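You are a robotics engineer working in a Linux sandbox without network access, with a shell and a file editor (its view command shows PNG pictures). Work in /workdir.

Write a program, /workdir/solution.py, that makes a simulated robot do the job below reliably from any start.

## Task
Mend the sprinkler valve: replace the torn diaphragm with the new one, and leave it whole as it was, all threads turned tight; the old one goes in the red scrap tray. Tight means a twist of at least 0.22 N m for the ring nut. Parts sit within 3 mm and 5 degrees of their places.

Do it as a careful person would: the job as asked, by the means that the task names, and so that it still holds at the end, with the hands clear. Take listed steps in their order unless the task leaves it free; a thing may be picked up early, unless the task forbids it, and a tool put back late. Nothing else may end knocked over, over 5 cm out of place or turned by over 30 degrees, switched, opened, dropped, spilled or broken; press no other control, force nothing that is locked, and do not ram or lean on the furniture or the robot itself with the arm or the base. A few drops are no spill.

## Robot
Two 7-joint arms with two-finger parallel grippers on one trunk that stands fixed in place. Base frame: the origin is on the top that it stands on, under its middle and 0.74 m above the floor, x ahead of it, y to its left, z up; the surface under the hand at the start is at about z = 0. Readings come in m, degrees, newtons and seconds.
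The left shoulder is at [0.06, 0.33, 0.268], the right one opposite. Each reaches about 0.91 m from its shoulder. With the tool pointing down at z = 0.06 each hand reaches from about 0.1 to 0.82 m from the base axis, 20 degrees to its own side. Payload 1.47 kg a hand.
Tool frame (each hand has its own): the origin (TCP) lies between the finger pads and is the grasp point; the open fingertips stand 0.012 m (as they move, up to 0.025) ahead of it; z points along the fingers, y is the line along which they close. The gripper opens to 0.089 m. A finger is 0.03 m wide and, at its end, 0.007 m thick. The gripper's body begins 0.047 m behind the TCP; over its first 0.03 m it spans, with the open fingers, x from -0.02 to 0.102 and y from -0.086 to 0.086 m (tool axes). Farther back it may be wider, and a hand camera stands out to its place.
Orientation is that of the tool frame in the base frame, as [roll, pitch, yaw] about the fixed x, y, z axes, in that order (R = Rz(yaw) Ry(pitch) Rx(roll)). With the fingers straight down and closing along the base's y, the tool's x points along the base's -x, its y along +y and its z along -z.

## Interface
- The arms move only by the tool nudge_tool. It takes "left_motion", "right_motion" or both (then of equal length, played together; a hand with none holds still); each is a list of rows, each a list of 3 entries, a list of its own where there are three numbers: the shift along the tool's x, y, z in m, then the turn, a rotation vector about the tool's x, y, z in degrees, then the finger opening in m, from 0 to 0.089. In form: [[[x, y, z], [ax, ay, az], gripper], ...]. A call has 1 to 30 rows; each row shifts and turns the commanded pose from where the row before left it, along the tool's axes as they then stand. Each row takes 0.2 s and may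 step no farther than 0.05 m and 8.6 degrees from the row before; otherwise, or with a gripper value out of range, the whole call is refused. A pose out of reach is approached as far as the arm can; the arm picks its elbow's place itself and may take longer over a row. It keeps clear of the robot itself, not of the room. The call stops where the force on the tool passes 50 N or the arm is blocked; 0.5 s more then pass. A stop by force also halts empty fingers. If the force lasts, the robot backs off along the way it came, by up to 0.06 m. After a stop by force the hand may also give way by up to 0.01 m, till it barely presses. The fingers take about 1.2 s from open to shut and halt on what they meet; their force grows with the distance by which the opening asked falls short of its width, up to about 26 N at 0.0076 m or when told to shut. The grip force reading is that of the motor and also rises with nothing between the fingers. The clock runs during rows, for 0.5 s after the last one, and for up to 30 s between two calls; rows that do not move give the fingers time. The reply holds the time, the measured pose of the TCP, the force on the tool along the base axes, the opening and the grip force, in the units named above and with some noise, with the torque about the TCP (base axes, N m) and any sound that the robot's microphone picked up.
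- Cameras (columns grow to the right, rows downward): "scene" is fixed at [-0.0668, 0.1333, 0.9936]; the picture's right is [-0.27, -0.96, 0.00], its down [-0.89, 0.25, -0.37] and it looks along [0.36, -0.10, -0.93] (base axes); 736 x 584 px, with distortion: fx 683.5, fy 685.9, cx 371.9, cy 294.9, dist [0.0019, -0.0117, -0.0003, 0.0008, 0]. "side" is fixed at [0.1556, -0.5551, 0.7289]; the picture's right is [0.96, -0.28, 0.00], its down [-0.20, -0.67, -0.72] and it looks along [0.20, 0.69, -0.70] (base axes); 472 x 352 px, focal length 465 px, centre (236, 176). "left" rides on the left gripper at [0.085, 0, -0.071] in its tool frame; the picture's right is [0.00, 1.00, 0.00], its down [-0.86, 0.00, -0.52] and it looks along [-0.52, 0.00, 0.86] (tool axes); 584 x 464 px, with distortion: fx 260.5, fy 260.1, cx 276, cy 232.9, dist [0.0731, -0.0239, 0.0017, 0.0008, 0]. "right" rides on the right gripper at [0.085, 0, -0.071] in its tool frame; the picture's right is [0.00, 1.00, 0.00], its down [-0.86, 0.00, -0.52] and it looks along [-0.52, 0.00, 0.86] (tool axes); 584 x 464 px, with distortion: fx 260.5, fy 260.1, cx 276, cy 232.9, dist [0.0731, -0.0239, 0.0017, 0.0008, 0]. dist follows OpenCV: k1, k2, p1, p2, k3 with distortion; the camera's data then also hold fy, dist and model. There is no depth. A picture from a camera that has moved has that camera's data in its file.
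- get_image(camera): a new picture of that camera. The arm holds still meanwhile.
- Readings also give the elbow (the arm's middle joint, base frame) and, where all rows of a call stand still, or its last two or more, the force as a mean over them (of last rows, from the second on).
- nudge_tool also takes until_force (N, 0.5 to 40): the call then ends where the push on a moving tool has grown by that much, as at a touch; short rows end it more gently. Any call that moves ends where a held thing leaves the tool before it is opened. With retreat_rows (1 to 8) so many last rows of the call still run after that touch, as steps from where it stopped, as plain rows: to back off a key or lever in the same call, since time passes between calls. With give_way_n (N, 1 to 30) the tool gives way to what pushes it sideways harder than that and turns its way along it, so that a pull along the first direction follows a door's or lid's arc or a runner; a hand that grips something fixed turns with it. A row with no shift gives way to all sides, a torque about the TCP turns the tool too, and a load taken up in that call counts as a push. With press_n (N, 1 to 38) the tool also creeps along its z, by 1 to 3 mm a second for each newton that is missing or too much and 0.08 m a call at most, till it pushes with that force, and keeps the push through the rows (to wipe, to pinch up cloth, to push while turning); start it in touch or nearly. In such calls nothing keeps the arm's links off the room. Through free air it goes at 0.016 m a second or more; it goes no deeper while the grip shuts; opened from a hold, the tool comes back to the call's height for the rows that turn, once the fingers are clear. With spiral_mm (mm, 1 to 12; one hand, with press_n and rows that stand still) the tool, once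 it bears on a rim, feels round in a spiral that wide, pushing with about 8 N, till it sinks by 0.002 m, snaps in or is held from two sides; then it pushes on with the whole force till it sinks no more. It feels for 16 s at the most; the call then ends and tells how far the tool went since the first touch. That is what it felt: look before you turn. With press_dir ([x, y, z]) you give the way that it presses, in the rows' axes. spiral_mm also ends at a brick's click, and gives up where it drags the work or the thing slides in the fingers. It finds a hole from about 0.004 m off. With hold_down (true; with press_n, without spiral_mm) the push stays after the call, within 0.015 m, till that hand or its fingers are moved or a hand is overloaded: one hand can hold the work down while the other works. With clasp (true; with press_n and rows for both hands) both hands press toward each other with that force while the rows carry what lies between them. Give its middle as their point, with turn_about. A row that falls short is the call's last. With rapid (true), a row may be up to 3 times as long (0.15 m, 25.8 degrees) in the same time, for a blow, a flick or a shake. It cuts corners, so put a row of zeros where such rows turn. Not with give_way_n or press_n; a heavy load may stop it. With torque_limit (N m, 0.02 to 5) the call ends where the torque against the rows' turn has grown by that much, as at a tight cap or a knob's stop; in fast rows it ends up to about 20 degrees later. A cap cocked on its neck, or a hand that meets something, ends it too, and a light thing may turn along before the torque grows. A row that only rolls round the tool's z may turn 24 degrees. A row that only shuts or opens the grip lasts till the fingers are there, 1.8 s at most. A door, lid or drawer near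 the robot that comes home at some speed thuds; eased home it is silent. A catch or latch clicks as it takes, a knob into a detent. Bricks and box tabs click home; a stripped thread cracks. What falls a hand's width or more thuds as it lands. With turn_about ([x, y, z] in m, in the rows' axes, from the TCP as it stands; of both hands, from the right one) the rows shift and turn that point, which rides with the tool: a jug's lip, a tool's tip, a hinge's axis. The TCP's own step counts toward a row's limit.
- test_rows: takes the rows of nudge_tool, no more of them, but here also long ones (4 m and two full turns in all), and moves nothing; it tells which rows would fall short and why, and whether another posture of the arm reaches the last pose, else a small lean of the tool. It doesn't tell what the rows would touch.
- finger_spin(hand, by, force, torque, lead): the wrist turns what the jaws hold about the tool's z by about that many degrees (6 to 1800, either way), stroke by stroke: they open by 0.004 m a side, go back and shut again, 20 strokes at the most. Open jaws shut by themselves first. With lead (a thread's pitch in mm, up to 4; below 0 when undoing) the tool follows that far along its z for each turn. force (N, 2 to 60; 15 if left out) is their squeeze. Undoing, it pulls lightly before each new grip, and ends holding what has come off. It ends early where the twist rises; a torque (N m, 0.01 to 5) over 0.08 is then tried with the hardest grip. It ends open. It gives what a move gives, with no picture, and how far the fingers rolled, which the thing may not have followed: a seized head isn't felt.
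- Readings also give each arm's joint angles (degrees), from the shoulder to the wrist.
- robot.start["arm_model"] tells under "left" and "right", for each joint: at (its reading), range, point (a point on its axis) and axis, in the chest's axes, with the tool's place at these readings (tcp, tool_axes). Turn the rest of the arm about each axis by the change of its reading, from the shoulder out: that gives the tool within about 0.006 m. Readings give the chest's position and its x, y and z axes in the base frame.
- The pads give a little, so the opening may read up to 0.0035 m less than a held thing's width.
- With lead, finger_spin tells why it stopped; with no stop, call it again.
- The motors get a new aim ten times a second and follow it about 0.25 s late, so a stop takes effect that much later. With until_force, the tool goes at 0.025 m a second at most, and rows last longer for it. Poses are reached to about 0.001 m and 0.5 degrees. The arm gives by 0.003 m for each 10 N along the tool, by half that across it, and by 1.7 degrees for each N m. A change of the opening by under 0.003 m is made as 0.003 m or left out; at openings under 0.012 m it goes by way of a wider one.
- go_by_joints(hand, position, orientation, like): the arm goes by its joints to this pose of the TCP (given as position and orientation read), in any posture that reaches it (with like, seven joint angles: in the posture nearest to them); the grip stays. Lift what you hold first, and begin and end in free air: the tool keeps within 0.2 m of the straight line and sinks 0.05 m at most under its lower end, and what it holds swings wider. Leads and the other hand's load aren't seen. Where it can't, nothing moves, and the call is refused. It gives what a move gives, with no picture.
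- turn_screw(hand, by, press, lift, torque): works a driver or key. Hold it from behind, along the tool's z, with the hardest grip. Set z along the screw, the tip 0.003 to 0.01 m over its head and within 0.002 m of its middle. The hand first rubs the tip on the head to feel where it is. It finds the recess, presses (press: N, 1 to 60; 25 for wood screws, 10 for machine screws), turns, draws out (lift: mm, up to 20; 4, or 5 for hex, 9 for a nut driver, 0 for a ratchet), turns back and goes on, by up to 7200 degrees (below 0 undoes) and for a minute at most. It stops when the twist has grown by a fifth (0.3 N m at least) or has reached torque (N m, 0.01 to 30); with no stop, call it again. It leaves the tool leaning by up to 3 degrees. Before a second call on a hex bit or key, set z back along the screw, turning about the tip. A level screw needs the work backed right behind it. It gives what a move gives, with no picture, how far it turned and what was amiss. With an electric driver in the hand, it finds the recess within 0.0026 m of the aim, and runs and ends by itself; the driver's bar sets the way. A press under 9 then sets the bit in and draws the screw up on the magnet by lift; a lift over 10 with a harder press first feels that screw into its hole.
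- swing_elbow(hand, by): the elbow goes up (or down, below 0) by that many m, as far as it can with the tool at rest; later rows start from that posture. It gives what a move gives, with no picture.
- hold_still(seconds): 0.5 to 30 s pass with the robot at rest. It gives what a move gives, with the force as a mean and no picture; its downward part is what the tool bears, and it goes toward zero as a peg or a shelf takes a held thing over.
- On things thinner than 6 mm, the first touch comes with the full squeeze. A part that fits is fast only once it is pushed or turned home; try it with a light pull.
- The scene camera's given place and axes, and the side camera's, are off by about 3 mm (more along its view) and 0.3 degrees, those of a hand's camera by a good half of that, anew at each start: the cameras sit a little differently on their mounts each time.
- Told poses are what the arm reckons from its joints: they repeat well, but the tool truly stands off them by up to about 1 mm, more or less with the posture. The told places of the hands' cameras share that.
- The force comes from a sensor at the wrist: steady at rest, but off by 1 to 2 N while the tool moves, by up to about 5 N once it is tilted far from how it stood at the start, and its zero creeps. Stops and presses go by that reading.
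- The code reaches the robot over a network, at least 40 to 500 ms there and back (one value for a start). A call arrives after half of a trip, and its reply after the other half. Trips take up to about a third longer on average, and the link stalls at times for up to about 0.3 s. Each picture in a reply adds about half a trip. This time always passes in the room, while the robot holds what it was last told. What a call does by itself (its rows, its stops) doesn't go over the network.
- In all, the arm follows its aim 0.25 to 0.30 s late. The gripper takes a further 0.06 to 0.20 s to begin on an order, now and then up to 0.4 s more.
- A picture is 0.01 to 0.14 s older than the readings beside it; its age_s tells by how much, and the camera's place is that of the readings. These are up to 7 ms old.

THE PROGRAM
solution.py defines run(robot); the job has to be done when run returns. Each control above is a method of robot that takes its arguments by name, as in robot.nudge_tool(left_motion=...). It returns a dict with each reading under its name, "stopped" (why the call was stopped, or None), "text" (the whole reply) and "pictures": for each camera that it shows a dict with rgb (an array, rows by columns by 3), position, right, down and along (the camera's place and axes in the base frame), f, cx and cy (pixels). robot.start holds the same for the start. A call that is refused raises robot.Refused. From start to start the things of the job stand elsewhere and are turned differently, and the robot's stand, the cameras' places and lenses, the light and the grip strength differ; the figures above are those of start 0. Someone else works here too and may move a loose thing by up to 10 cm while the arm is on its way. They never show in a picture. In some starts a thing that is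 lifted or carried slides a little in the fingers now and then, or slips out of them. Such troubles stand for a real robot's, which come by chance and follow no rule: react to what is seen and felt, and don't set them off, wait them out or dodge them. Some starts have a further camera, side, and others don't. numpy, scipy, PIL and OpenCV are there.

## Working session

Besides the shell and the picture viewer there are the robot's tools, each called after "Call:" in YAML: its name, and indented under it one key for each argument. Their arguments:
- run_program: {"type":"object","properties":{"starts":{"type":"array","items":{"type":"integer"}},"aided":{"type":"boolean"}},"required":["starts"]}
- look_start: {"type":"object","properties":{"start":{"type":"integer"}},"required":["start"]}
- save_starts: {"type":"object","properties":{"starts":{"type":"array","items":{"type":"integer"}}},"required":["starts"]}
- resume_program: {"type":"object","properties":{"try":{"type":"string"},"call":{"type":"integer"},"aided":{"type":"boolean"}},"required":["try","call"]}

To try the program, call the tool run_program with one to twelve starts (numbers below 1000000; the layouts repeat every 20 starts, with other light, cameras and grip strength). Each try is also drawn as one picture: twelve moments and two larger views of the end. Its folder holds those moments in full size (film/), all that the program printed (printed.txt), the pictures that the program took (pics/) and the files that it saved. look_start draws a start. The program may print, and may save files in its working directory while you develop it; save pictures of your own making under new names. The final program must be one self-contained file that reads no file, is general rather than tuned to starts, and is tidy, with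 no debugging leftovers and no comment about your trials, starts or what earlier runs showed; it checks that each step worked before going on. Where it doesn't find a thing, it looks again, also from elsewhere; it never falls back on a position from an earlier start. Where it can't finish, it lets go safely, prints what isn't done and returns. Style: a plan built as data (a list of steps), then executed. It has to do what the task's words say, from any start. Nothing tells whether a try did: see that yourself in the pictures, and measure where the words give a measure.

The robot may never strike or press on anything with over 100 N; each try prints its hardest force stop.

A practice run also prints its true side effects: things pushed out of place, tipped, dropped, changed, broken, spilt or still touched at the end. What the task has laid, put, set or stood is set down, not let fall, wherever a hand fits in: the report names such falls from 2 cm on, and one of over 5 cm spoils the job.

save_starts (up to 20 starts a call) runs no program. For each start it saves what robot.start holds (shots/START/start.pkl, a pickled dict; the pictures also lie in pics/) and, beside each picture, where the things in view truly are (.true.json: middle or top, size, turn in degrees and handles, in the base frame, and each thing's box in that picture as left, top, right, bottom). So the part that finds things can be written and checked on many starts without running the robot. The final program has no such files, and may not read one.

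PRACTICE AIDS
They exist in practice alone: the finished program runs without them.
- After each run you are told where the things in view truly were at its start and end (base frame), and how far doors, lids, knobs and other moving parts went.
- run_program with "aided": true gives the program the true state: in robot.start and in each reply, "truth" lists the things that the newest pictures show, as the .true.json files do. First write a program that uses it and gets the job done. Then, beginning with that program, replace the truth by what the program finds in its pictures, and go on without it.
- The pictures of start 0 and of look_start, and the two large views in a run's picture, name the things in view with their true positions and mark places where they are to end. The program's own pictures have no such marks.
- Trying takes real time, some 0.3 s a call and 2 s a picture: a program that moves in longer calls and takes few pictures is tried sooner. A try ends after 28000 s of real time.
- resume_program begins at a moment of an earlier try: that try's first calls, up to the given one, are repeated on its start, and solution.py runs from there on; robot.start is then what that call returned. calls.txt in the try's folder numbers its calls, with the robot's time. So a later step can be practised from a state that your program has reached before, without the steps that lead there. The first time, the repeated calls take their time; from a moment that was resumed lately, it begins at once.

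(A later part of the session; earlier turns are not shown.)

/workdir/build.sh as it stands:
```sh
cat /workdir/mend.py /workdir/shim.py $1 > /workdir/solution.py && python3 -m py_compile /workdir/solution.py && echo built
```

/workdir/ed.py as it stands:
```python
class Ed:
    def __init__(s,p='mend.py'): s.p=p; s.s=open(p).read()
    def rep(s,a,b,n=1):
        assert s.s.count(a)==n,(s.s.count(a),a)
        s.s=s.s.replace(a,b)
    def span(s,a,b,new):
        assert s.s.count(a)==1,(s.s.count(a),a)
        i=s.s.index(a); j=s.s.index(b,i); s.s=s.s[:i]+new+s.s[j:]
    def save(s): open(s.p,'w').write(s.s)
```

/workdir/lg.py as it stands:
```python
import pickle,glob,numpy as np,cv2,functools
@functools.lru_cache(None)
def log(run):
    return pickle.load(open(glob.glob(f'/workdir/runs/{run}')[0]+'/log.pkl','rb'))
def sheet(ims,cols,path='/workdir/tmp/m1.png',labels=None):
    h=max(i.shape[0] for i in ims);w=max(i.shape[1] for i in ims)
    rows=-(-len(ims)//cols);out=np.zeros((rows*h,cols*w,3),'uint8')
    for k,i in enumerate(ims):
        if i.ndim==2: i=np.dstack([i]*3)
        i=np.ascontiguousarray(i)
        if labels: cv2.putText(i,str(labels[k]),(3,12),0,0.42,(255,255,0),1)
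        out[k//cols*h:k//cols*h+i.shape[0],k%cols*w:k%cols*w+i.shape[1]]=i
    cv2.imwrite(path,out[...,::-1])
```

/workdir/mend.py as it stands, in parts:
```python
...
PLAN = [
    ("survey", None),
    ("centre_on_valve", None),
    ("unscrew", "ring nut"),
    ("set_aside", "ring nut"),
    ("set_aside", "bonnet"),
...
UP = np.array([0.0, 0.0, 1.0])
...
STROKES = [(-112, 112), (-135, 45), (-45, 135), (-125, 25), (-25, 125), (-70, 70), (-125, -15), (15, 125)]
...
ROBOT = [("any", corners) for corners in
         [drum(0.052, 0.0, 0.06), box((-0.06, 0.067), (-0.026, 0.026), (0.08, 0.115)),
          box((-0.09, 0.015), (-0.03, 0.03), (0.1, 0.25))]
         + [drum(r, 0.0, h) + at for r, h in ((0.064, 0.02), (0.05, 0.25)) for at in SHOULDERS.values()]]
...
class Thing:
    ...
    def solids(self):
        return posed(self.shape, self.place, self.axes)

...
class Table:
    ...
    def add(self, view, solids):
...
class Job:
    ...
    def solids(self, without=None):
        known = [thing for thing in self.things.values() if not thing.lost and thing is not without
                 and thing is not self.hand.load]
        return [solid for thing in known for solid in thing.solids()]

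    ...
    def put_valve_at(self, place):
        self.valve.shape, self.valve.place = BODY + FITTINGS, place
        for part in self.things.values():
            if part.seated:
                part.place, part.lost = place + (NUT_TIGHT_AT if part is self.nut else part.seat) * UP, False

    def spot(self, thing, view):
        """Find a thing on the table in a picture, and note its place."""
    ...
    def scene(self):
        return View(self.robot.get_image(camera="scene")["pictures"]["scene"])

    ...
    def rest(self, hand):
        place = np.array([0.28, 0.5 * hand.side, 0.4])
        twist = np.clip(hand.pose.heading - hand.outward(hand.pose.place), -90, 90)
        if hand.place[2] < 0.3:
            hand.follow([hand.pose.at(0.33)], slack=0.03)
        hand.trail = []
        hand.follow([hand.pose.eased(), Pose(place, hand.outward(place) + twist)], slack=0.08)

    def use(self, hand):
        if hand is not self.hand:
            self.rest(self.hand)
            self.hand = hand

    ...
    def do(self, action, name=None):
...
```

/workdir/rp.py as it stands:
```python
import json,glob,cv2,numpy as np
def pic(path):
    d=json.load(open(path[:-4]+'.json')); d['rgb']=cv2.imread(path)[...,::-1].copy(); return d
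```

```bash
cd /workdir; cat > e33.py <<'EOF'
from ed import Ed
e = Ed()
e.rep("self.strokes = itertools.chain(*[STROKES] * 3)", "self.strokes = itertools.cycle(STROKES)")
e.rep("for twists in self.strokes:", "for twists in itertools.islice(self.strokes, len(STROKES)):")
e.rep('"""Of the strokes not yet tried, the longest that the hand can make at any height over the valve."""', '"""The next stroke in turn that the hand can make at any height over the valve, clear of the other arm."""')
e.rep('''        for hand, barely, part.endwise in itertools.product(hands, (False, True), sorted({False, part.lying})):
            self.use(hand)
''', '''        for hand, barely, endwise in itertools.product(hands, (False, True), sorted({False, part.lying})):
            self.use(hand)
            part.endwise = endwise
''')
e.save()
EOF
python3 e33.py; awk 'length>120' mend.py; grep -h "centre_on_valve ('" runs/037_start125/trace.txt runs/028_start12/trace.txt; sed -n 262,296p runs/028_start12/trace.txt | cut -c1-200; grep -n "spot ('" runs/028_start12/trace.txt | head -20
cat > drive.tmpl <<'EOF'


# ---- practice only: go on from a resumed moment with the state set by hand
def _clean_run(robot):
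    job = Job(robot); T = job.things
    for hand in job.hands: job.rest(hand)
    view = job.scene()
    job.spot(job.tray, view)
    job.main = job.hand = job.hands[_S['main']]
    job.stroke = _S['stroke']; job.main.camera_shift[:2] = np.array(_S['cam']) / 1000
    for name, place in _S['parked'].items():
        T[name].place, T[name].seated, T[name].lost = np.array([*place, 0.0]), False, False
    for name in _S['seated']: T[name].seated = True
    part = T[_S['lost']]; part.seated = False; part.lost = part.fallen = True; part.place = np.array([*_S['near'], 0.0])
    job.put_valve_at(np.array([*_S['valve'], 0.0]))
    job.table.add(view, ROBOT + job.solids())
    for step in PLAN[_S['step']:_S['end']]:
        try: job.do(*step)
        except GiveUp as e:
            print('GAVE UP', step, e); return
    print('done')
EOF
(cat drive.tmpl; cat <<'EOF'
_S = dict(main=0, stroke=(-146, 78), cam=(1.0, -0.2), valve=(0.38, 0.1203), parked={'ring nut': (0.208, 0.032), 'torn diaphragm': (0.402, -0.074)},
          seated=['new diaphragm', 'spring'], lost='bonnet', near=(0.344, 0.25), step=9, end=12)
EOF
) > drive125.py; sh build.sh drive125.py
```

```text
    centre_on_valve ('left', [0.3805, 0.1201, 0.0], 'cam', [2.8, -1.0, 0.0], [-145.0, 79.0])
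    centre_on_valve ('right', [0.2305, 0.2207, 0.0], 'cam', [-0.1, -0.5, 0.0], [-62.0, 118.0])
    approach ('right', [0.2305, 0.2207, 0.1093], 118, 45, 0.0)
      #230 t203 r 10r {'until_force': 5} p[0.2303, 0.2209, 0.1095] w0.0316 F[-0.2, 0.3, 0.4] Tz0.01 j4,7 [99, -31]  ['stops so far: 1']
      #231 t205 r 1r  p[0.2303, 0.2209, 0.1097] w0.0159 F[-0.4, 0.3, 0.3] Tz0.00 j4,7 [99, -31]  ['stops so far: 1']
      #232 t206 r 3r {'until_force': 40} p[0.2298, 0.2205, 0.1247] w0.0159 F[-0.1, 0.2, 0.0] Tz0.02 j4,7 [99, -32]  ['stops so far: 1']
      #234 t209 r 9r  p[0.3215, 0.1827, 0.0731] w0.0235 F[0.1, 0.1, 0.3] Tz0.00 j4,7 [101, -40]  ['stops so far: 1']
      #235 t210 r 0r {'seconds': 0.5} p[0.3215, 0.1828, 0.0731] w0.0235 F[-0.1, 0.3, 0.2] Tz0.01 j4,7 [101, -40]  ['stops so far: 1']
      #236 t211 r 1r  p[0.3216, 0.1828, 0.073] w0.0000 F[-0.1, 0.5, 0.1] Tz0.00 j4,7 [101, -40]  ['stops so far: 1']
DROP ('set_aside', 'spring') at [0.3216, 0.1828, 0.073]
      #237 t213 r 1r  p[0.3215, 0.1828, 0.073] w0.0081 F[-0.1, 0.3, 0.0] Tz0.01 j4,7 [101, -40]  ['stops so far: 1']
      #238 t214 r 0r {'seconds': 0.5} p[0.3215, 0.1828, 0.073] w0.0081 F[0.0, 0.3, 0.1] Tz0.00 j4,7 [101, -40]  ['stops so far: 1']
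      #239 t215 r 1r  p[0.3216, 0.1828, 0.073] w0.0000 F[0.1, 0.3, 0.3] Tz0.00 j4,7 [101, -40]  ['stops so far: 1']
DROP ('set_aside', 'spring') at [0.3216, 0.1828, 0.073]
set aside spring: it slipped out of the fingers; trying again
      #241 t218 r 11r  p[0.3216, 0.1817, 0.24] w0.0887 F[-0.3, 0.2, 0.0] Tz0.01 j4,7 [88, -46]  ['stops so far: 1']
    approach ('right', [0.3217, 0.1825, 0.24], 118, 55, 0.0)
      #242 pic right [('iaphragm', [0.327, 0.154, 0.014], 0), ('e spring', [0.283, 0.169, 0.008], 90), ('e bonnet', [0.104, 0.131, 0.032], 0), ('ring nut', [0.433, -0.047, 0.01], 0), ('iaphragm', [0.2
    search coil [('0.71', [0.498, 0.082, 0.008], [-0.1, 1.0, 0.0]), ('0.71', [0.499, 0.082, 0.008], [-0.1, 1.0, 0.0]), ('0.70', [0.497, 0.106, 0.008], [0.0, -1.0, 0.0])]
    spot ('spring', True, [0.3362, 0.1668, 0.0])
      #244 t224 r 13r  p[0.3361, 0.1664, 0.0873] w0.0319 F[-0.3, 0.4, 0.1] Tz0.00 j4,7 [103, -1]  ['stops so far: 1']
    approach ('right', [0.3362, 0.1668, 0.0353], 73, 12, 0)
      #245 pic right [('iaphragm', [0.327, 0.154, 0.014], 0), ('e spring', [0.283, 0.169, 0.008], 90), ('e bonnet', [0.104, 0.131, 0.032], 0), ('ring nut', [0.433, -0.047, 0.01], 0), ('iaphragm', [0.2
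    search coil [('0.75', [0.534, 0.001, 0.008], [-0.7, 0.7, 0.0]), ('0.75', [0.515, 0.018, 0.008], [0.7, -0.7, 0.0]), ('0.74', [0.532, 0.002, 0.008], [-0.7, 0.7, 0.0])]
    spot ('spring', True, [0.2861, 0.1828, 0.008])
set aside spring: it is not where it was; trying again
      #247 t231 r 25r  p[0.2943, 0.1571, 0.0973] w0.0400 F[0.0, 0.3, 0.4] Tz0.01 j4,7 [118, 74]  ['stops so far: 1']
    approach ('right', [0.2936, 0.157, 0.032], -49, -113, 32)
      #248 pic right [('iaphragm', [0.327, 0.154, 0.014], 0), ('e spring', [0.283, 0.169, 0.008], 90), ('e bonnet', [0.104, 0.131, 0.032], 0), ('ring nut', [0.433, -0.047, 0.01], 0), ('iaphragm', [0.2
    search coil [('0.65', [0.284, 0.157, 0.008], [0.0, 1.0, 0.0]), ('0.65', [0.284, 0.157, 0.008], [0.0, 1.0, 0.0]), ('0.65', [0.285, 0.181, 0.008], [-0.0, -1.0, 0.0])]
    spot ('spring', True, [0.2846, 0.1811, 0.008])
      #249 t236 r 18r {'until_force': 5} p[0.293, 0.1558, 0.0448] w0.0400 F[0.3, -0.2, 0.8] Tz0.02 j4,7 [119, 69] stopped in row 17 (right hand): the force on the tool changed by as much as ['stops so
      #250 t237 r 1r  p[0.293, 0.1559, 0.0476] w0.0400 F[0.0, 0.1, 0.2] Tz0.02 j4,7 [119, 69]  ['stops so far: 1']
      #251 t239 r 1r  p[0.2931, 0.1558, 0.0473] w0.0000 F[-0.1, 0.1, 0.4] Tz0.00 j4,7 [119, 70]  ['stops so far: 1']
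      #252 t240 r 1r  p[0.2931, 0.1558, 0.0473] w0.0400 F[0.1, 0.1, 0.4] Tz0.02 j4,7 [119, 70]  ['stops so far: 1']
      #253 t242 r 5r  p[0.2929, 0.1552, 0.0975] w0.0400 F[0.1, 0.3, 0.2] Tz0.03 j4,7 [119, 74]  ['stops so far: 1']
set aside spring: the fingers did not get hold of it; trying again
3:    spot ('valve', True, [0.2271, 0.2171, 0.0])
5:    spot ('tray', True, [0.2892, -0.0555, 0.0])
7:    spot ('new diaphragm', True, [0.3247, 0.15, 0.0])
70:    spot ('ring nut', True, [0.4334, -0.0459, 0.0])
157:    spot ('bonnet', True, [0.108, 0.1358, 0.0])
163:    spot ('bonnet', True, [0.1474, 0.1807, 0.0])
246:    spot ('bonnet', True, [0.147, 0.1804, 0.0])
258:    spot ('bonnet', True, [0.1046, 0.1326, 0.0])
279:    spot ('spring', True, [0.3362, 0.1668, 0.0])
284:    spot ('spring', True, [0.2861, 0.1828, 0.008])
290:    spot ('spring', True, [0.2846, 0.1811, 0.008])
301:    spot ('spring', True, [0.3304, 0.1716, 0.008])
306:    spot ('spring', True, [0.2865, 0.1829, 0.008])
312:    spot ('spring', True, [0.2815, 0.1826, 0.008])
323:    spot ('spring', True, [0.3305, 0.1702, 0.0])
328:    spot ('spring', True, [0.3488, -0.0401, 0.0])
334:    spot ('spring', True, [0.3629, -0.1151, 0.008])
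340:    spot ('spring', True, [0.2388, 0.0565, 0.008])
346:    spot ('spring', True, [0.283, 0.0172, 0.008])
352:    spot ('spring', True, [0.3607, -0.0465, 0.008])
built
```

Call:
resume_program:
  try: "037_start125"
  call: 140
  aided: true

```text
start 125: the program ran to its end; ended at 566 s after 129 calls; force stops 0; side effects: none; picture: runs/038_start125/film.png
truly, at the start (base frame, m): new diaphragm middle [0.184, -0.094, 0.014], turned 170.0 degrees; valve bonnet middle [0.38, 0.12, 0.107], turned -90.0 degrees; ring nut middle [0.38, 0.12, 0.082], turned -90.0 degrees; red scrap tray top [0.4, -0.074, 0.004], turned 8.0 degrees; red scrap tray middle [0.4, -0.074, 0.013], turned 8.0 degrees; leaflet middle [0.604, 0.171, 0.133], turned -85.0 degrees
truly, at the end (base frame, m): new diaphragm middle [0.381, 0.121, 0.084], turned 171.0 degrees; valve bonnet middle [0.38, 0.12, 0.107], turned 115.0 degrees; ring nut middle [0.38, 0.12, 0.082], turned 112.0 degrees; torn diaphragm middle [0.404, -0.073, 0.018], turned -91.0 degrees; red scrap tray top [0.402, -0.073, 0.004], turned 8.0 degrees; leaflet middle [0.605, 0.171, 0.133], turned -85.0 degrees; red scrap tray middle [0.402, -0.073, 0.013], turned 8.0 degrees
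insert bonnet: it has to be taken anew, straight and by the main hand; trying again
insert bonnet: it has to be taken anew, straight and by the main hand; trying again
insert bonnet: it did not sink into its seat; trying again
done
```

```bash
cd /workdir; sed -n "1,/STEP ('screw_on/p" runs/038_start125/trace.txt | cut -c1-220 | grep -v ' test ' | head -130
```

```text
      #1 t288 l 6r  p[0.3442, 0.2503, 0.3298] w0.0000 F[-0.2, 0.1, 0.2] Tz-0.01 j4,7 [132, 78]  
      #2 t291 l 9r  p[0.2758, 0.4975, 0.4006] w0.0000 F[-0.2, -0.4, 0.2] Tz-0.01 j4,7 [120, 93]  
      #3 t292 r 2r  p[0.2799, -0.4994, 0.4005] w0.0888 F[0.4, -0.2, -0.6] Tz0.00 j4,7 [120, -73]  
      #4 pic scene [('iaphragm', [0.38, 0.12, 0.084], 0), ('e spring', [0.38, 0.12, 0.087], 0), ('e bonnet', [0.479, 0.286, 0.018], 103), ('ring nut', [0.208, 0.032, 0.01], 0), ('iaphragm', [0.402, -0.074, 0.018], 0)]
    search red [('1.08', [0.403, -0.075, 0.0], [0.0, 0.0, 1.0]), ('1.07', [0.403, -0.075, 0.0], [0.0, 0.0, 1.0]), ('1.07', [0.403, -0.075, 0.0], [0.0, 0.0, 1.0])]
    spot ('tray', True, [0.4026, -0.0754, 0.0])
STEP ('insert', 'bonnet') call 4 t 292.2
      #6 t301 l 24r  p[0.3452, 0.2512, 0.2395] w0.0888 F[0.1, -0.3, 0.0] Tz-0.01 j4,7 [147, 128]  
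    approach ('left', [0.344, 0.25, 0.24], 116, 132, 0.0)
      #7 pic left [('iaphragm', [0.38, 0.12, 0.084], 0), ('e spring', [0.38, 0.12, 0.087], 0), ('e bonnet', [0.479, 0.286, 0.018], 103), ('ring nut', [0.208, 0.032, 0.01], 0), ('iaphragm', [0.402, -0.074, 0.018], 0), ('r
    search green [('0.75', [0.481, 0.315, 0.025], [-0.0, -1.0, -0.2]), ('0.75', [0.481, 0.315, 0.025], [0.0, -1.0, -0.2]), ('0.54', [0.477, 0.315, 0.025], [0.3, -0.9, -0.2])]
    spot ('bonnet', True, [0.4814, 0.3151, 0.0249])
    approach None
    approach None
    approach None
    approach None
      #8 t303 l 3r  p[0.345, 0.2513, 0.33] w0.0888 F[0.1, -0.2, -0.3] Tz-0.01 j4,7 [132, 128]  
      #9 t306 l 9r  p[0.2784, 0.4994, 0.4008] w0.0888 F[0.3, -0.4, 0.6] Tz0.00 j4,7 [120, 107]  
    approach None
      #17 t315 r 30r  p[0.3814, -0.0872, 0.0823] w0.0848 F[0.1, 0.0, -0.5] Tz0.00 j4,7 [139, -65]  
      #18 t320 r 24r  p[0.4746, 0.2874, 0.0838] w0.0848 F[0.2, -0.1, -0.3] Tz0.01 j4,7 [52, -105]  
    approach ('right', [0.4736, 0.2878, 0.0295], 180, 124, 20)
      #19 pic right [('iaphragm', [0.38, 0.12, 0.084], 0), ('e spring', [0.38, 0.12, 0.087], 0), ('e bonnet', [0.479, 0.286, 0.018], 103), ('ring nut', [0.208, 0.032, 0.01], 0), ('iaphragm', [0.402, -0.074, 0.018], 0), (
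    search green [('0.47', [0.483, 0.313, 0.025], [-0.0, -1.0, -0.2]), ('0.47', [0.483, 0.313, 0.025], [-0.0, -1.0, -0.2]), ('0.37', [0.472, 0.301, 0.025], [1.0, 0.1, -0.2])]
    spot ('bonnet', True, [0.4833, 0.3129, 0.0249])
      #20 t325 r 15r {'until_force': 5} p[0.4755, 0.2856, 0.0293] w0.0848 F[0.1, -0.2, -0.1] Tz0.02 j4,7 [53, -102]  
      #21 t327 r 1r  p[0.4761, 0.2863, 0.0312] w0.0659 F[-0.4, -0.8, 3.1] Tz0.03 j4,7 [53, -103]  
      #22 t329 r 3r {'until_force': 12} p[0.4757, 0.2851, 0.0445] w0.0640 F[0.2, -0.2, -0.8] Tz0.01 j4,7 [53, -103]  
      #26 t337 r 30r  p[0.3805, -0.1938, 0.0597] w0.0640 F[0.3, -0.3, -0.7] Tz-0.01 j4,7 [138, -22]  
      #27 t338 r 3r  p[0.3807, -0.1934, 0.0598] w0.0640 F[0.3, -0.4, -0.8] Tz-0.01 j4,7 [138, -22]  
    approach ('right', [0.3801, -0.1932, 0.0315], 60, 37, 20.0)
      #28 t341 r 26r {'until_force': 4} p[0.3808, -0.193, 0.036] w0.0640 F[0.3, -0.3, 0.4] Tz-0.02 j4,7 [138, -21] stopped in row 11 (right hand): the force on the tool changed by as much as 
      #29 t343 r 20r {'until_force': 4} p[0.3809, -0.193, 0.036] w0.0640 F[0.4, -0.4, 0.3] Tz-0.03 j4,7 [138, -21] stopped in row 5 (right hand): the force on the tool changed by as much as  
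    lower ('gap 4.5', 'xy err', [0.8, 0.2], 'foot', [-3.7, 26.6, 8.2])
      #30 t344 r 1r  p[0.3809, -0.193, 0.0359] w0.0853 F[0.5, -0.3, -0.2] Tz-0.02 j4,7 [138, -21]  
      #31 t346 r 3r  p[0.3807, -0.1929, 0.0808] w0.0853 F[0.3, 0.1, -0.5] Tz0.00 j4,7 [137, -23]  
      #32 pic right [('iaphragm', [0.38, 0.12, 0.084], 0), ('e spring', [0.38, 0.12, 0.087], 0), ('e bonnet', [0.379, -0.196, 0.018], 103), ('ring nut', [0.208, 0.032, 0.01], 0), ('iaphragm', [0.402, -0.074, 0.018], 0), 
    search green [('0.66', [0.403, -0.21, 0.025], [-0.9, 0.4, -0.2]), ('0.66', [0.403, -0.21, 0.025], [-0.9, 0.4, -0.2]), ('0.38', [0.399, -0.216, 0.025], [-0.7, 0.7, -0.2])]
    spot ('bonnet', True, [0.4031, -0.2096, 0.0249])
      #33 t350 r 8r  p[0.3811, -0.1939, 0.3303] w0.0853 F[0.2, -0.4, -0.5] Tz-0.01 j4,7 [111, -30]  
      #34 t353 r 12r  p[0.2811, -0.5008, 0.3997] w0.0853 F[0.5, 0.1, -0.2] Tz0.01 j4,7 [120, -17]  
insert bonnet: it has to be taken anew, straight and by the main hand; trying again
      #36 t360 l 30r  p[0.3163, 0.1262, 0.1173] w0.0496 F[-0.2, -0.3, 0.3] Tz-0.01 j4,7 [154, 84]  
      #37 t365 l 23r  p[0.349, -0.1824, 0.0881] w0.0496 F[1.3, -0.8, 0.5] Tz0.01 j4,7 [120, 146]  
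    approach ('left', [0.3473, -0.1824, 0.0294], -26, 35, -55.0)
      #38 pic left [('iaphragm', [0.38, 0.12, 0.084], 0), ('e spring', [0.38, 0.12, 0.087], 0), ('e bonnet', [0.379, -0.196, 0.018], 103), ('ring nut', [0.208, 0.032, 0.01], 0), ('iaphragm', [0.402, -0.074, 0.018], 0), (
    search green [('0.74', [0.404, -0.209, 0.025], [-0.9, 0.4, -0.2]), ('0.74', [0.404, -0.209, 0.025], [-0.9, 0.4, -0.2]), ('0.30', [0.394, -0.184, 0.025], [-0.3, -0.9, -0.2])]
    spot ('bonnet', True, [0.4038, -0.2088, 0.0249])
      #39 t371 l 16r {'until_force': 5} p[0.3491, -0.1813, 0.0281] w0.0496 F[1.4, -1.1, 0.4] Tz0.04 j4,7 [116, 162]  
      #40 t373 l 1r  p[0.349, -0.1812, 0.028] w0.0239 F[1.5, -0.8, 0.4] Tz0.02 j4,7 [116, 161]  
      #41 t374 l 3r {'until_force': 12} p[0.3492, -0.1814, 0.043] w0.0239 F[1.2, -0.9, -0.6] Tz0.02 j4,7 [117, 158]  
      #43 t380 l 23r  p[0.3394, -0.2092, 0.0894] w0.0239 F[-1.0, 0.5, -1.2] Tz0.07 j4,7 [79, 58]  
    approach ('left', [0.3383, -0.2099, 0.0615], 19, 82, 35.0)
      #44 t383 l 26r {'until_force': 4} p[0.3388, -0.2097, 0.0677] w0.0239 F[-0.8, 0.8, -0.2] Tz0.09 j4,7 [79, 57] stopped in row 10 (left hand): the force on the tool changed by as much as  
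      #45 t384 l 21r {'until_force': 4} p[0.3391, -0.2099, 0.0677] w0.0239 F[-0.9, 1.1, 0.2] Tz0.11 j4,7 [79, 57] stopped in row 5 (left hand): the force on the tool changed by as much as w 
    lower ('gap 6.2', 'xy err', [0.8, 0.0], 'foot', [32.8, 1.2, 51.9])
      #46 t386 l 1r  p[0.3391, -0.2099, 0.0677] w0.0500 F[-0.7, 0.6, -0.4] Tz0.07 j4,7 [79, 57]  
      #47 t387 l 3r  p[0.3386, -0.2092, 0.1128] w0.0500 F[-0.8, 0.7, -1.1] Tz0.08 j4,7 [78, 59]  
      #48 pic left [('iaphragm', [0.38, 0.12, 0.084], 0), ('e spring', [0.38, 0.12, 0.087], 0), ('e bonnet', [0.344, -0.209, 0.032], 0), ('ring nut', [0.208, 0.032, 0.01], 0), ('iaphragm', [0.402, -0.074, 0.018], 0), ('r
    search green [('0.84', [0.343, -0.21, 0.0], [0.0, -0.0, 1.0]), ('0.40', [0.363, -0.199, 0.025], [-0.9, -0.5, -0.2]), ('0.39', [0.365, -0.207, 0.025], [-1.0, -0.2, -0.2])]
    spot ('bonnet', True, [0.3427, -0.2103, 0.0])
insert bonnet: it has to be taken anew, straight and by the main hand; trying again
      #50 t392 l 10r  p[0.3431, -0.2099, 0.1127] w0.0420 F[-0.3, 0.1, 0.3] Tz0.00 j4,7 [90, 80]  
    approach ('left', [0.3427, -0.2103, 0.063], 19, 81, 0)
      #51 pic left [('iaphragm', [0.38, 0.12, 0.084], 0), ('e spring', [0.38, 0.12, 0.087], 0), ('e bonnet', [0.344, -0.209, 0.032], 0), ('ring nut', [0.208, 0.032, 0.01], 0), ('iaphragm', [0.402, -0.074, 0.018], 0), ('r
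    search green [('0.93', [0.343, -0.21, 0.0], [0.0, -0.0, 1.0])]
    spot ('bonnet', True, [0.3434, -0.2102, 0.0])
      #52 t396 l 14r {'until_force': 5} p[0.3429, -0.2101, 0.0637] w0.0420 F[-0.1, -0.1, -0.1] Tz0.00 j4,7 [92, 80]  
      #53 pic left [('iaphragm', [0.38, 0.12, 0.084], 0), ('e spring', [0.38, 0.12, 0.087], 0), ('e bonnet', [0.344, -0.209, 0.032], 0), ('ring nut', [0.208, 0.032, 0.01], 0), ('iaphragm', [0.402, -0.074, 0.018], 0), ('r
    fit Q0.89 [0.3427, -0.2104, 0.0] shift [-0.7, -0.2, 0.0]
      #55 t398 l 6r {'torque_limit': 1.0} p[0.3433, -0.2102, 0.0635] w0.0420 F[-0.2, -0.2, 0.3] Tz0.00 j4,7 [92, -2]  
      #56 t400 l 1r  p[0.3436, -0.2099, 0.0636] w0.0237 F[0.1, -0.3, 0.4] Tz-0.01 j4,7 [92, -2]  
      #57 t401 l 1r  p[0.3436, -0.2099, 0.0635] w0.0416 F[0.1, -0.3, 0.3] Tz-0.01 j4,7 [92, -2]  
      #58 t404 l 6r {'torque_limit': 1.0} p[0.3446, -0.2101, 0.0637] w0.0416 F[-0.2, 0.0, 0.2] Tz0.00 j4,7 [92, 80]  
      #59 t405 l 1r  p[0.3439, -0.2102, 0.0637] w0.0237 F[-0.4, 0.1, 0.3] Tz0.01 j4,7 [92, 80]  
      #60 t406 l 3r {'until_force': 40} p[0.3434, -0.2097, 0.0792] w0.0237 F[-0.2, -0.3, -0.9] Tz0.00 j4,7 [91, 80]  
      #62 t414 l 30r  p[0.3808, 0.12, 0.1831] w0.0239 F[-0.2, -0.1, -0.4] Tz0.00 j4,7 [139, -110]  
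      #63 t415 l 2r  p[0.3805, 0.1199, 0.1831] w0.0239 F[-0.1, -0.1, -0.3] Tz0.00 j4,7 [139, -110]  
    approach ('left', [0.3802, 0.1204, 0.1389], -146, -113, 0.0)
      #64 t416 l 20r {'until_force': 4} p[0.3814, 0.1194, 0.1799] w0.0239 F[0.2, -0.1, 0.5] Tz0.00 j4,7 [139, -110] stopped in row 4 (left hand): the force on the tool changed by as much as w 
      #65 t418 l 19r {'until_force': 4} p[0.3807, 0.1201, 0.1799] w0.0239 F[-0.5, 0.1, 0.4] Tz-0.01 j4,7 [139, -110] stopped in row 3 (left hand): the force on the tool changed by as much as w 
    lower ('gap 41.0', 'xy err', [0.5, -0.3], 'foot', [0.3, -0.0, 63.7])
      #66 t420 l 8r  p[0.3802, 0.1202, 0.2151] w0.0239 F[-0.1, -0.1, -0.7] Tz0.00 j4,7 [136, -110]  
      #68 t425 l 19r  p[0.2434, -0.076, 0.0926] w0.0237 F[0.1, 0.1, -0.5] Tz0.00 j4,7 [132, -79]  
    approach ('left', [0.2442, -0.0759, 0.0639], -146, -80, 0.0)
      #69 t427 l 26r {'until_force': 4} p[0.2445, -0.0767, 0.0817] w0.0237 F[-0.4, 0.1, 0.8] Tz0.00 j4,7 [133, -79] stopped in row 5 (left hand): the force on the tool changed by as much as w 
      #70 t428 l 24r {'until_force': 4} p[0.2446, -0.0754, 0.0818] w0.0237 F[-0.1, 0.2, 0.7] Tz0.00 j4,7 [133, -79] stopped in row 3 (left hand): the force on the tool changed by as much as w 
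    lower ('gap 17.9', 'xy err', [0.4, 0.5], 'foot', [0.3, -0.0, 63.7])
      #71 t429 l 1r  p[0.2446, -0.0756, 0.0817] w0.0420 F[-0.2, -0.1, 0.3] Tz0.00 j4,7 [133, -79]  
      #72 t431 l 3r  p[0.2438, -0.0757, 0.127] w0.0420 F[-0.2, -0.2, 0.0] Tz-0.01 j4,7 [131, -80]  
      #73 pic left [('iaphragm', [0.381, 0.121, 0.084], 0), ('e spring', [0.381, 0.121, 0.087], 0), ('e bonnet', [0.229, -0.082, 0.032], 0), ('ring nut', [0.208, 0.032, 0.01], 0), ('iaphragm', [0.404, -0.073, 0.018], 0),
    search green [('0.96', [0.23, -0.081, 0.0], [0.0, 0.0, 1.0])]
    spot ('bonnet', True, [0.2299, -0.0812, 0.0])
insert bonnet: it did not sink into its seat; trying again
      #75 t433 l 6r  p[0.2301, -0.081, 0.1133] w0.0420 F[0.3, -0.3, 0.3] Tz-0.01 j4,7 [132, -77]  
    approach ('left', [0.2299, -0.0812, 0.063], -146, -78, 0)
      #76 pic left [('iaphragm', [0.381, 0.121, 0.084], 0), ('e spring', [0.381, 0.121, 0.087], 0), ('e bonnet', [0.229, -0.082, 0.032], 0), ('ring nut', [0.208, 0.032, 0.01], 0), ('iaphragm', [0.404, -0.073, 0.018], 0),
    search green [('0.97', [0.23, -0.081, 0.0], [0.0, 0.0, 1.0])]
    spot ('bonnet', True, [0.2301, -0.0812, 0.0])
      #77 t437 l 14r {'until_force': 5} p[0.2304, -0.0815, 0.0621] w0.0420 F[-0.4, 0.2, 0.2] Tz0.00 j4,7 [134, -76]  
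      #78 pic left [('iaphragm', [0.381, 0.121, 0.084], 0), ('e spring', [0.381, 0.121, 0.087], 0), ('e bonnet', [0.229, -0.082, 0.032], 0), ('ring nut', [0.208, 0.032, 0.01], 0), ('iaphragm', [0.404, -0.073, 0.018], 0),
    fit Q0.86 [0.2307, -0.0807, 0.0] shift [0.7, 0.5, 0.0]
      #80 t440 l 6r {'torque_limit': 1.0} p[0.2299, -0.0816, 0.0622] w0.0420 F[0.3, 0.0, 0.1] Tz0.00 j4,7 [134, 12]  
      #81 t441 l 1r  p[0.2298, -0.0813, 0.063] w0.0237 F[-0.8, 0.3, 2.9] Tz-0.01 j4,7 [134, 12]  
      #82 t443 l 1r  p[0.2298, -0.0814, 0.0619] w0.0416 F[-0.2, -0.1, 0.0] Tz-0.01 j4,7 [134, 12]  
      #83 t445 l 6r {'torque_limit': 1.0} p[0.2298, -0.0814, 0.063] w0.0416 F[0.0, -0.2, 0.2] Tz0.00 j4,7 [134, -76]  
      #84 t446 l 1r  p[0.2299, -0.0813, 0.063] w0.0237 F[0.1, -0.4, 0.2] Tz0.00 j4,7 [134, -76]  
      #85 t448 l 3r {'until_force': 40} p[0.2297, -0.0807, 0.078] w0.0237 F[0.1, 0.0, -0.9] Tz-0.01 j4,7 [133, -76]  
      #87 t452 l 19r  p[0.3806, 0.121, 0.1822] w0.0237 F[-0.3, 0.4, -0.7] Tz0.00 j4,7 [139, -112]  
    approach ('left', [0.3803, 0.1205, 0.1382], -146, -113, 0.0)
      #88 t457 l 20r {'until_force': 4} p[0.3808, 0.1202, 0.138] w0.0237 F[-0.5, 0.3, 0.8] Tz0.01 j4,7 [143, -112] stopped in row 19 (left hand): the force on the tool changed by as much as  
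    lower ('gap -0.2', 'xy err', [0.5, -0.3], 'foot', [0.4, 0.0, 63.0])
      #89 t458 l 1r  p[0.3808, 0.1203, 0.138] w0.0416 F[-0.3, 0.1, 0.3] Tz0.00 j4,7 [143, -112]  
      #90 t460 l 4r  p[0.3799, 0.1204, 0.1829] w0.0416 F[0.1, -0.1, 0.0] Tz-0.01 j4,7 [139, -111]  
STEP ('screw_on', 'ring nut') call 90 t 460.1
```

View /workdir/runs/038_start125/film.png

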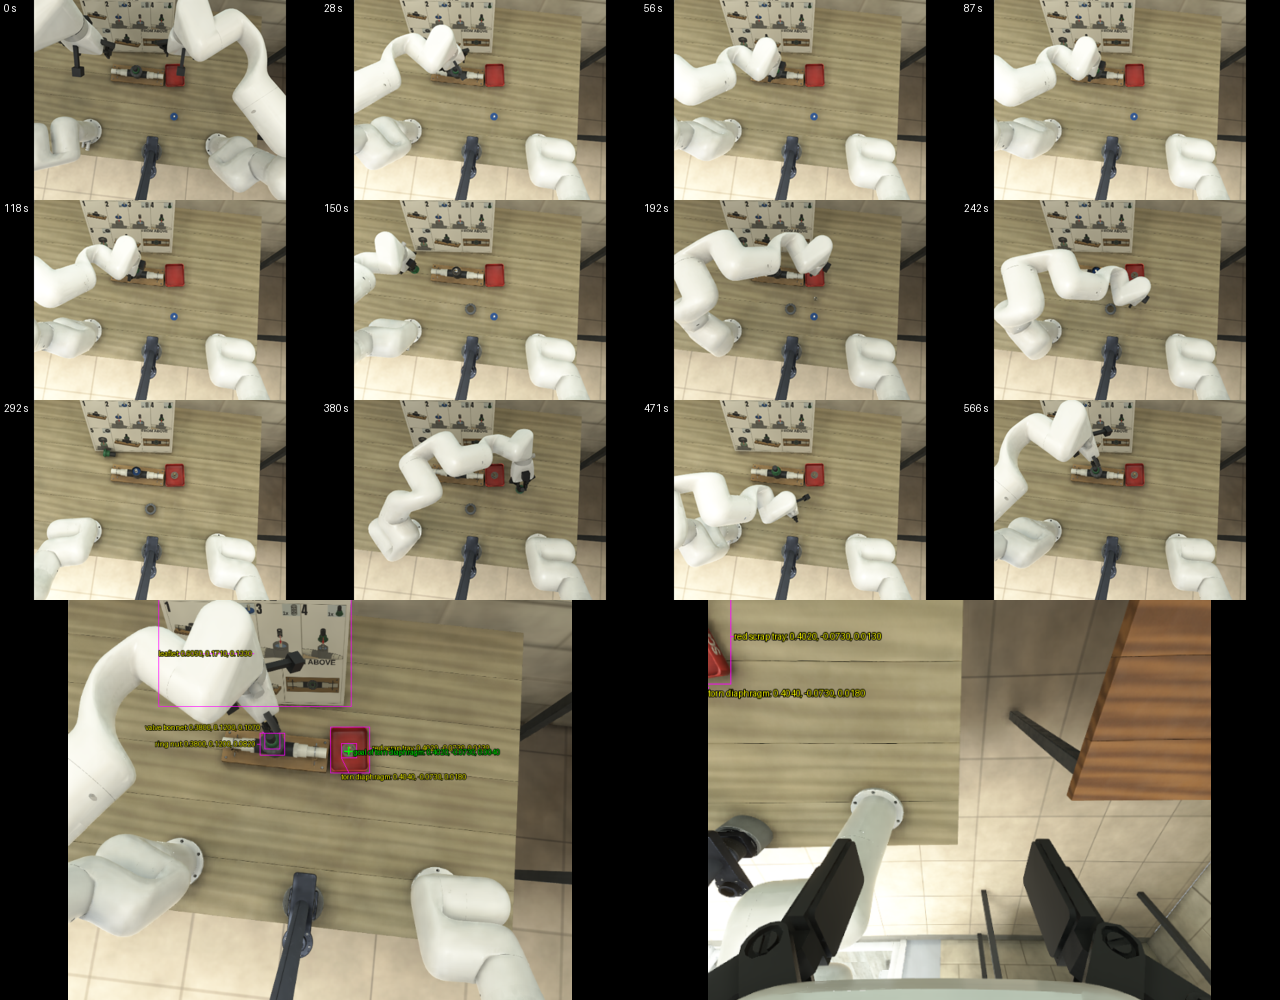

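```bash
cd /workdir; (cat drive.tmpl; cat <<'EOF'
_S = dict(main=1, stroke=(-52, 98), cam=(-0.1, -0.5), valve=(0.2305, 0.2207), parked={'ring nut': (0.4334, -0.0459), 'bonnet': (0.1046, 0.1326), 'new diaphragm': (0.3247, 0.15)},
          seated=['torn diaphragm'], lost='spring', near=(0.335, 0.18), step=5, end=6)
EOF
) > drive12.py; sh build.sh drive12.py
```

```text
built
```

Call:
resume_program:
  try: "028_start12"
  call: 239
  aided: true

```text
start 12: the program ran to its end; ended at 1397 s after 8898 calls; force stops 0; side effects: none; picture: runs/039_start12/film.png
truly, at the start (base frame, m): new diaphragm middle [0.327, 0.154, 0.014], turned -153.0 degrees; valve bonnet middle [0.23, 0.22, 0.107], turned -90.0 degrees; ring nut middle [0.23, 0.22, 0.082], turned -90.0 degrees; red scrap tray top [0.29, -0.05, 0.004], turned -90.0 degrees; leaflet middle [0.513, 0.301, 0.133], turned -86.0 degrees; red scrap tray middle [0.29, -0.05, 0.013], turned -90.0 degrees
truly, at the end (base frame, m): new diaphragm middle [0.327, 0.154, 0.014], turned -153.0 degrees; valve spring middle [0.283, 0.169, 0.008], turned 179.0 degrees; valve bonnet middle [0.104, 0.131, 0.032], turned -126.0 degrees; ring nut middle [0.433, -0.047, 0.01], turned 91.0 degrees; torn diaphragm middle [0.23, 0.22, 0.084], turned -91.0 degrees; red scrap tray top [0.29, -0.05, 0.004], turned -90.0 degrees; leaflet middle [0.513, 0.301, 0.133], turned -86.0 degrees; red scrap tray middle [0.29, -0.05, 0.013], turned -90.0 degrees
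set aside spring: no hand can get at it; trying again
set aside spring: the fingers did not get hold of it; trying again
set aside spring: it is not where it was; trying again
set aside spring: no hand can get at it; trying again
set aside spring: the fingers did not get hold of it; trying again
set aside spring: no hand can get at it; trying again
set aside spring: it is not where it was; trying again
set aside spring: no hand can get at it; trying again
set aside spring: it is not where it was; trying again
set aside spring: it is not where it was; trying again
set aside spring: no hand can get at it; trying again
set aside spring: it is not where it was; trying again
set aside spring: no hand can get at it; trying again
set aside spring: the fingers did not get hold of it; trying again
set aside spring: no hand can get at it; trying again
set aside spring: it is not where it was; trying again
GAVE UP ('set_aside', 'spring') it is not where it was
```

```bash
cd /workdir; grep -v ' test \| pic ' runs/039_start12/trace.txt | cut -c1-200 | head -90; cat pc.py; grep ' test ' runs/039_start12/trace.txt | sed 's/#[0-9]* //; s/row [0-9, ]* (/(/' | sed 's/[0-9.]\+/N/g' | cut -c1-100| sort | uniq -c | sort -rn | head -5
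```

```text
      #1 t216 l 2r  p[0.2795, 0.5005, 0.3999] w0.0887 F[-0.1, 0.3, 0.0] Tz0.01 j4,7 [120, 95]  ['stops so far: 1']
      #2 t218 r 8r  p[0.3211, 0.1819, 0.3302] w0.0000 F[0.0, 0.0, 0.1] Tz0.01 j4,7 [74, -46]  ['stops so far: 1']
      #3 t224 r 21r  p[0.2814, -0.5006, 0.3991] w0.0000 F[-0.2, 0.3, 0.4] Tz0.01 j4,7 [120, -41]  ['stops so far: 1']
    search red [('0.96', [0.289, -0.056, 0.0], [0.0, 0.0, 1.0]), ('0.96', [0.289, -0.056, 0.0], [0.0, 0.0, 1.0]), ('0.96', [0.289, -0.056, 0.0], [0.0, 0.0, 1.0])]
    spot ('tray', True, [0.2892, -0.0555, 0.0])
STEP ('set_aside', 'spring') call 4 t 223.8
      #6 t234 r 30r  p[0.3223, 0.0257, 0.0762] w0.0887 F[0.2, 0.5, 0.2] Tz0.01 j4,7 [134, 46]  ['stops so far: 1']
      #7 t237 r 12r  p[0.3343, 0.1796, 0.24] w0.0887 F[0.1, 0.2, 0.2] Tz0.01 j4,7 [88, 56]  ['stops so far: 1']
    approach ('right', [0.335, 0.18, 0.24], 17, -45, 0.0)
    search coil [('0.74', [0.463, 0.079, 0.008], [0.9, -0.4, 0.0]), ('0.74', [0.484, 0.068, 0.008], [-0.9, 0.4, 0.0]), ('0.74', [0.463, 0.079, 0.008], [0.9, -0.4, 0.0])]
    spot ('spring', True, [0.2865, 0.1825, 0.008])
    approach None
    approach None
    approach None
    approach None
      #9 t241 r 3r  p[0.3341, 0.1797, 0.3303] w0.0887 F[0.1, 0.2, 0.2] Tz0.01 j4,7 [72, 55]  ['stops so far: 1']
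      #10 t245 r 21r  p[0.2805, -0.5001, 0.4] w0.0887 F[0.0, 0.3, 0.1] Tz0.01 j4,7 [120, 53]  ['stops so far: 1']
    approach None
    approach None
    approach None
    approach None
      #11 t247 l 2r  p[0.2796, 0.5005, 0.3999] w0.0887 F[0.0, 0.3, -0.2] Tz0.00 j4,7 [120, 95]  ['stops so far: 1']
set aside spring: no hand can get at it; trying again
      #13 t255 r 30r  p[0.2442, 0.0283, 0.0889] w0.0319 F[0.0, 0.2, 0.6] Tz0.01 j4,7 [141, 128]  ['stops so far: 1']
      #14 t258 r 12r  p[0.2307, 0.2214, 0.1952] w0.0319 F[-0.1, 0.3, 0.3] Tz0.01 j4,7 [92, 143]  ['stops so far: 1']
    approach ('right', [0.2305, 0.2207, 0.1093], -52, -125, 0.0)
      #15 t263 r 23r {'until_force': 5} p[0.2304, 0.2209, 0.1091] w0.0319 F[-0.1, 0.2, 0.3] Tz0.00 j4,7 [98, 147]  ['stops so far: 1']
      #16 t264 r 1r  p[0.2304, 0.2208, 0.1091] w0.0084 F[-0.1, 0.1, 0.6] Tz0.00 j4,7 [98, 147]  ['stops so far: 1']
      #17 t266 r 1r  p[0.2304, 0.2208, 0.1091] w0.0319 F[-0.2, 0.1, 0.6] Tz0.00 j4,7 [98, 147]  ['stops so far: 1']
      #18 t267 r 5r  p[0.2301, 0.2209, 0.1594] w0.0319 F[0.0, 0.3, 0.3] Tz0.01 j4,7 [95, 145]  ['stops so far: 1']
set aside spring: the fingers did not get hold of it; trying again
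      #20 t270 r 8r  p[0.2305, 0.2212, 0.2404] w0.0887 F[0.2, 0.3, 0.3] Tz0.01 j4,7 [87, 142]  ['stops so far: 1']
    approach ('right', [0.2305, 0.2207, 0.24], -52, -125, 0.0)
    search coil [('0.68', [0.286, 0.182, 0.008], [-0.0, -1.0, 0.0]), ('0.68', [0.285, 0.158, 0.008], [0.1, 1.0, 0.0]), ('0.68', [0.286, 0.158, 0.008], [0.0, 1.0, 0.0])]
    spot ('spring', True, [0.2382, 0.0841, 0.008])
    approach None
    approach None
    approach None
      #23 t274 r 14r  p[0.2281, 0.0682, 0.0914] w0.0464 F[0.2, 0.0, 0.6] Tz0.01 j4,7 [151, 145]  ['stops so far: 1']
    approach ('right', [0.2273, 0.0682, 0.0314], -86, -153, 20)
    search coil [('0.96', [-0.061, 0.385, 0.008], [-0.9, 0.3, 0.0]), ('0.96', [-0.059, 0.388, 0.008], [-1.0, 0.1, 0.0]), ('0.96', [-0.083, 0.392, 0.008], [1.0, -0.2, 0.0])]
    spot ('spring', True, [-0.0593, 0.3876, 0.008])
set aside spring: it is not where it was; trying again
    approach None
    approach None
    approach None
    approach None
      #25 t278 r 7r  p[0.2273, 0.0688, 0.3303] w0.0464 F[-0.1, -0.2, 0.6] Tz-0.01 j4,7 [128, 165]  ['stops so far: 1']
      #26 t283 r 18r  p[0.2808, -0.4992, 0.402] w0.0464 F[0.2, 0.3, 0.4] Tz0.00 j4,7 [115, 148]  ['stops so far: 1']
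    approach None
    approach None
    approach None
    approach None
      #27 t284 l 2r  p[0.2797, 0.4993, 0.3998] w0.0887 F[0.3, 0.2, -0.2] Tz0.00 j4,7 [120, 96]  ['stops so far: 1']
set aside spring: no hand can get at it; trying again
    approach None
    approach None
    approach None
    approach None
    approach None
    approach None
      #100 t293 r 2r  p[0.281, -0.4994, 0.4008] w0.0464 F[-0.1, 0.0, 0.3] Tz0.00 j4,7 [115, 148]  ['stops so far: 1']
    search coil [('0.52', [0.199, 0.326, 0.008], [-0.0, -1.0, 0.0]), ('0.51', [0.199, 0.326, 0.008], [0.0, -1.0, 0.0]), ('0.51', [0.089, 0.482, 0.008], [-1.0, -0.2, 0.0])]
    spot ('spring', True, [0.0891, 0.4816, 0.008])
    approach None
    approach None
    approach None
    approach None
      #624 t351 r 2r  p[0.2809, -0.4994, 0.4008] w0.0464 F[0.1, 0.2, 0.3] Tz0.01 j4,7 [115, 148]  ['stops so far: 1']
      #635 t359 l 30r  p[0.0813, 0.4808, 0.0925] w0.0400 F[0.5, 0.2, -0.4] Tz-0.01 j4,7 [175, -13]  ['stops so far: 1']
      #636 t360 l 1r  p[0.0814, 0.4808, 0.0925] w0.0400 F[0.6, 0.4, -0.6] Tz-0.01 j4,7 [175, -13]  ['stops so far: 1']
    approach ('left', [0.0817, 0.48, 0.0314], 12, -70, 20)
    search coil []
    spot ('spring', False, [0.0891, 0.4816, 0.008])
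      #638 t364 l 17r {'until_force': 5} p[0.0817, 0.4805, 0.0324] w0.0400 F[0.4, 0.4, -0.7] Tz-0.01 j4,7 [178, -9]  ['stops so far: 1']
      #639 t366 l 1r  p[0.0817, 0.4805, 0.0324] w0.0000 F[0.5, 0.5, -0.2] Tz0.00 j4,7 [178, -9]  ['stops so far: 1']
      #640 t367 l 1r  p[0.0817, 0.4805, 0.0324] w0.0400 F[0.5, 0.2, -0.3] Tz-0.02 j4,7 [178, -9]  ['stops so far: 1']
      #641 t369 l 5r  p[0.082, 0.4799, 0.082] w0.0400 F[0.6, 0.3, -0.6] Tz-0.01 j4,7 [176, -13]  ['stops so far: 1']
set aside spring: the fingers did not get hold of it; trying again
      #643 t372 l 13r  p[0.0886, 0.4815, 0.2401] w0.0887 F[0.3, 0.5, -0.5] Tz-0.01 j4,7 [159, -21]  ['stops so far: 1']
    approach ('left', [0.0891, 0.4816, 0.24], 12, -67, 0.0)
    search coil [('0.94', [-0.008, 0.328, 0.008], [-1.0, 0.1, 0.0]), ('0.94', [-0.009, 0.328, 0.008], [-1.0, 0.1, 0.0]), ('0.94', [-0.032, 0.331, 0.008], [1.0, -0.1, 0.0])]
    spot ('spring', True, [-0.0084, 0.3281, 0.008])
    approach None
    approach None
    approach None
    approach None
      #1422 t458 l 3r  p[0.0892, 0.4812, 0.3309] w0.0887 F[0.1, 0.2, -0.3] Tz-0.01 j4,7 [142, -21]  ['stops so far: 1']
      #1423 t460 l 7r  p[0.2807, 0.5005, 0.3997] w0.0887 F[0.4, 0.3, -0.8] Tz0.00 j4,7 [119, -44]  ['stops so far: 1']
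    approach None
"""pc.py RUN calls x,y,z [half-size m] : crops of get_image pictures around a point -> tmp/m1.png"""
import sys,glob,numpy as np,cv2
from rp import pic
from lg import sheet
def files(run):
    calls=[int(l.split()[0]) for l in open(f'/workdir/runs/{run}/calls.txt') if 'get_image' in l]
    fs=sorted(glob.glob(f'/workdir/runs/{run}/pics/*.png'),key=lambda p:int(p.split('/')[-1].split('_')[0]))
    return dict(zip(calls,fs[-len(calls):]))
def crop(p,at,half,size=260):
    from mend import View
    v=View(p); c=v.project(np.array(at)); r=half*p['f']/((np.array(at)-v.eye)@v.axes[2])
    k=size/2/r; M=np.float32([[k,0,size/2-k*c[0]],[0,k,size/2-k*c[1]]])
    return cv2.warpAffine(p['rgb'],M,(size,size),flags=cv2.INTER_CUBIC)
if __name__=='__main__':
    ims=[];labs=[]
    a=sys.argv[1:]
    while a:
        run,calls,at,half=a[:4]; a=a[4:]
        F=files(run)
        for c in map(int,calls.split(',')):
            ims.append(crop(pic(F[c]),list(map(float,at.split(','))),float(half))); labs.append(f'{run[9:]}#{c}')
    sheet(ims,min(len(ims),5),labels=labs)
   3449       test right hand would fall short: (row N: the arm would meet the other arm; short by N m and N
   2069       test left hand would fall short: (row N: the arm would meet the robot's body; short by N m and
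   1353       test right hand would fall short: (row N: the arm would meet the robot's body; short by N m an
   1139       test right hand would fall short: (row N: joint N, N at its end (N is at the shoulder); short 
    377       test left hand would fall short: (row N: joint N, N at its end (N is at the shoulder); short b
```

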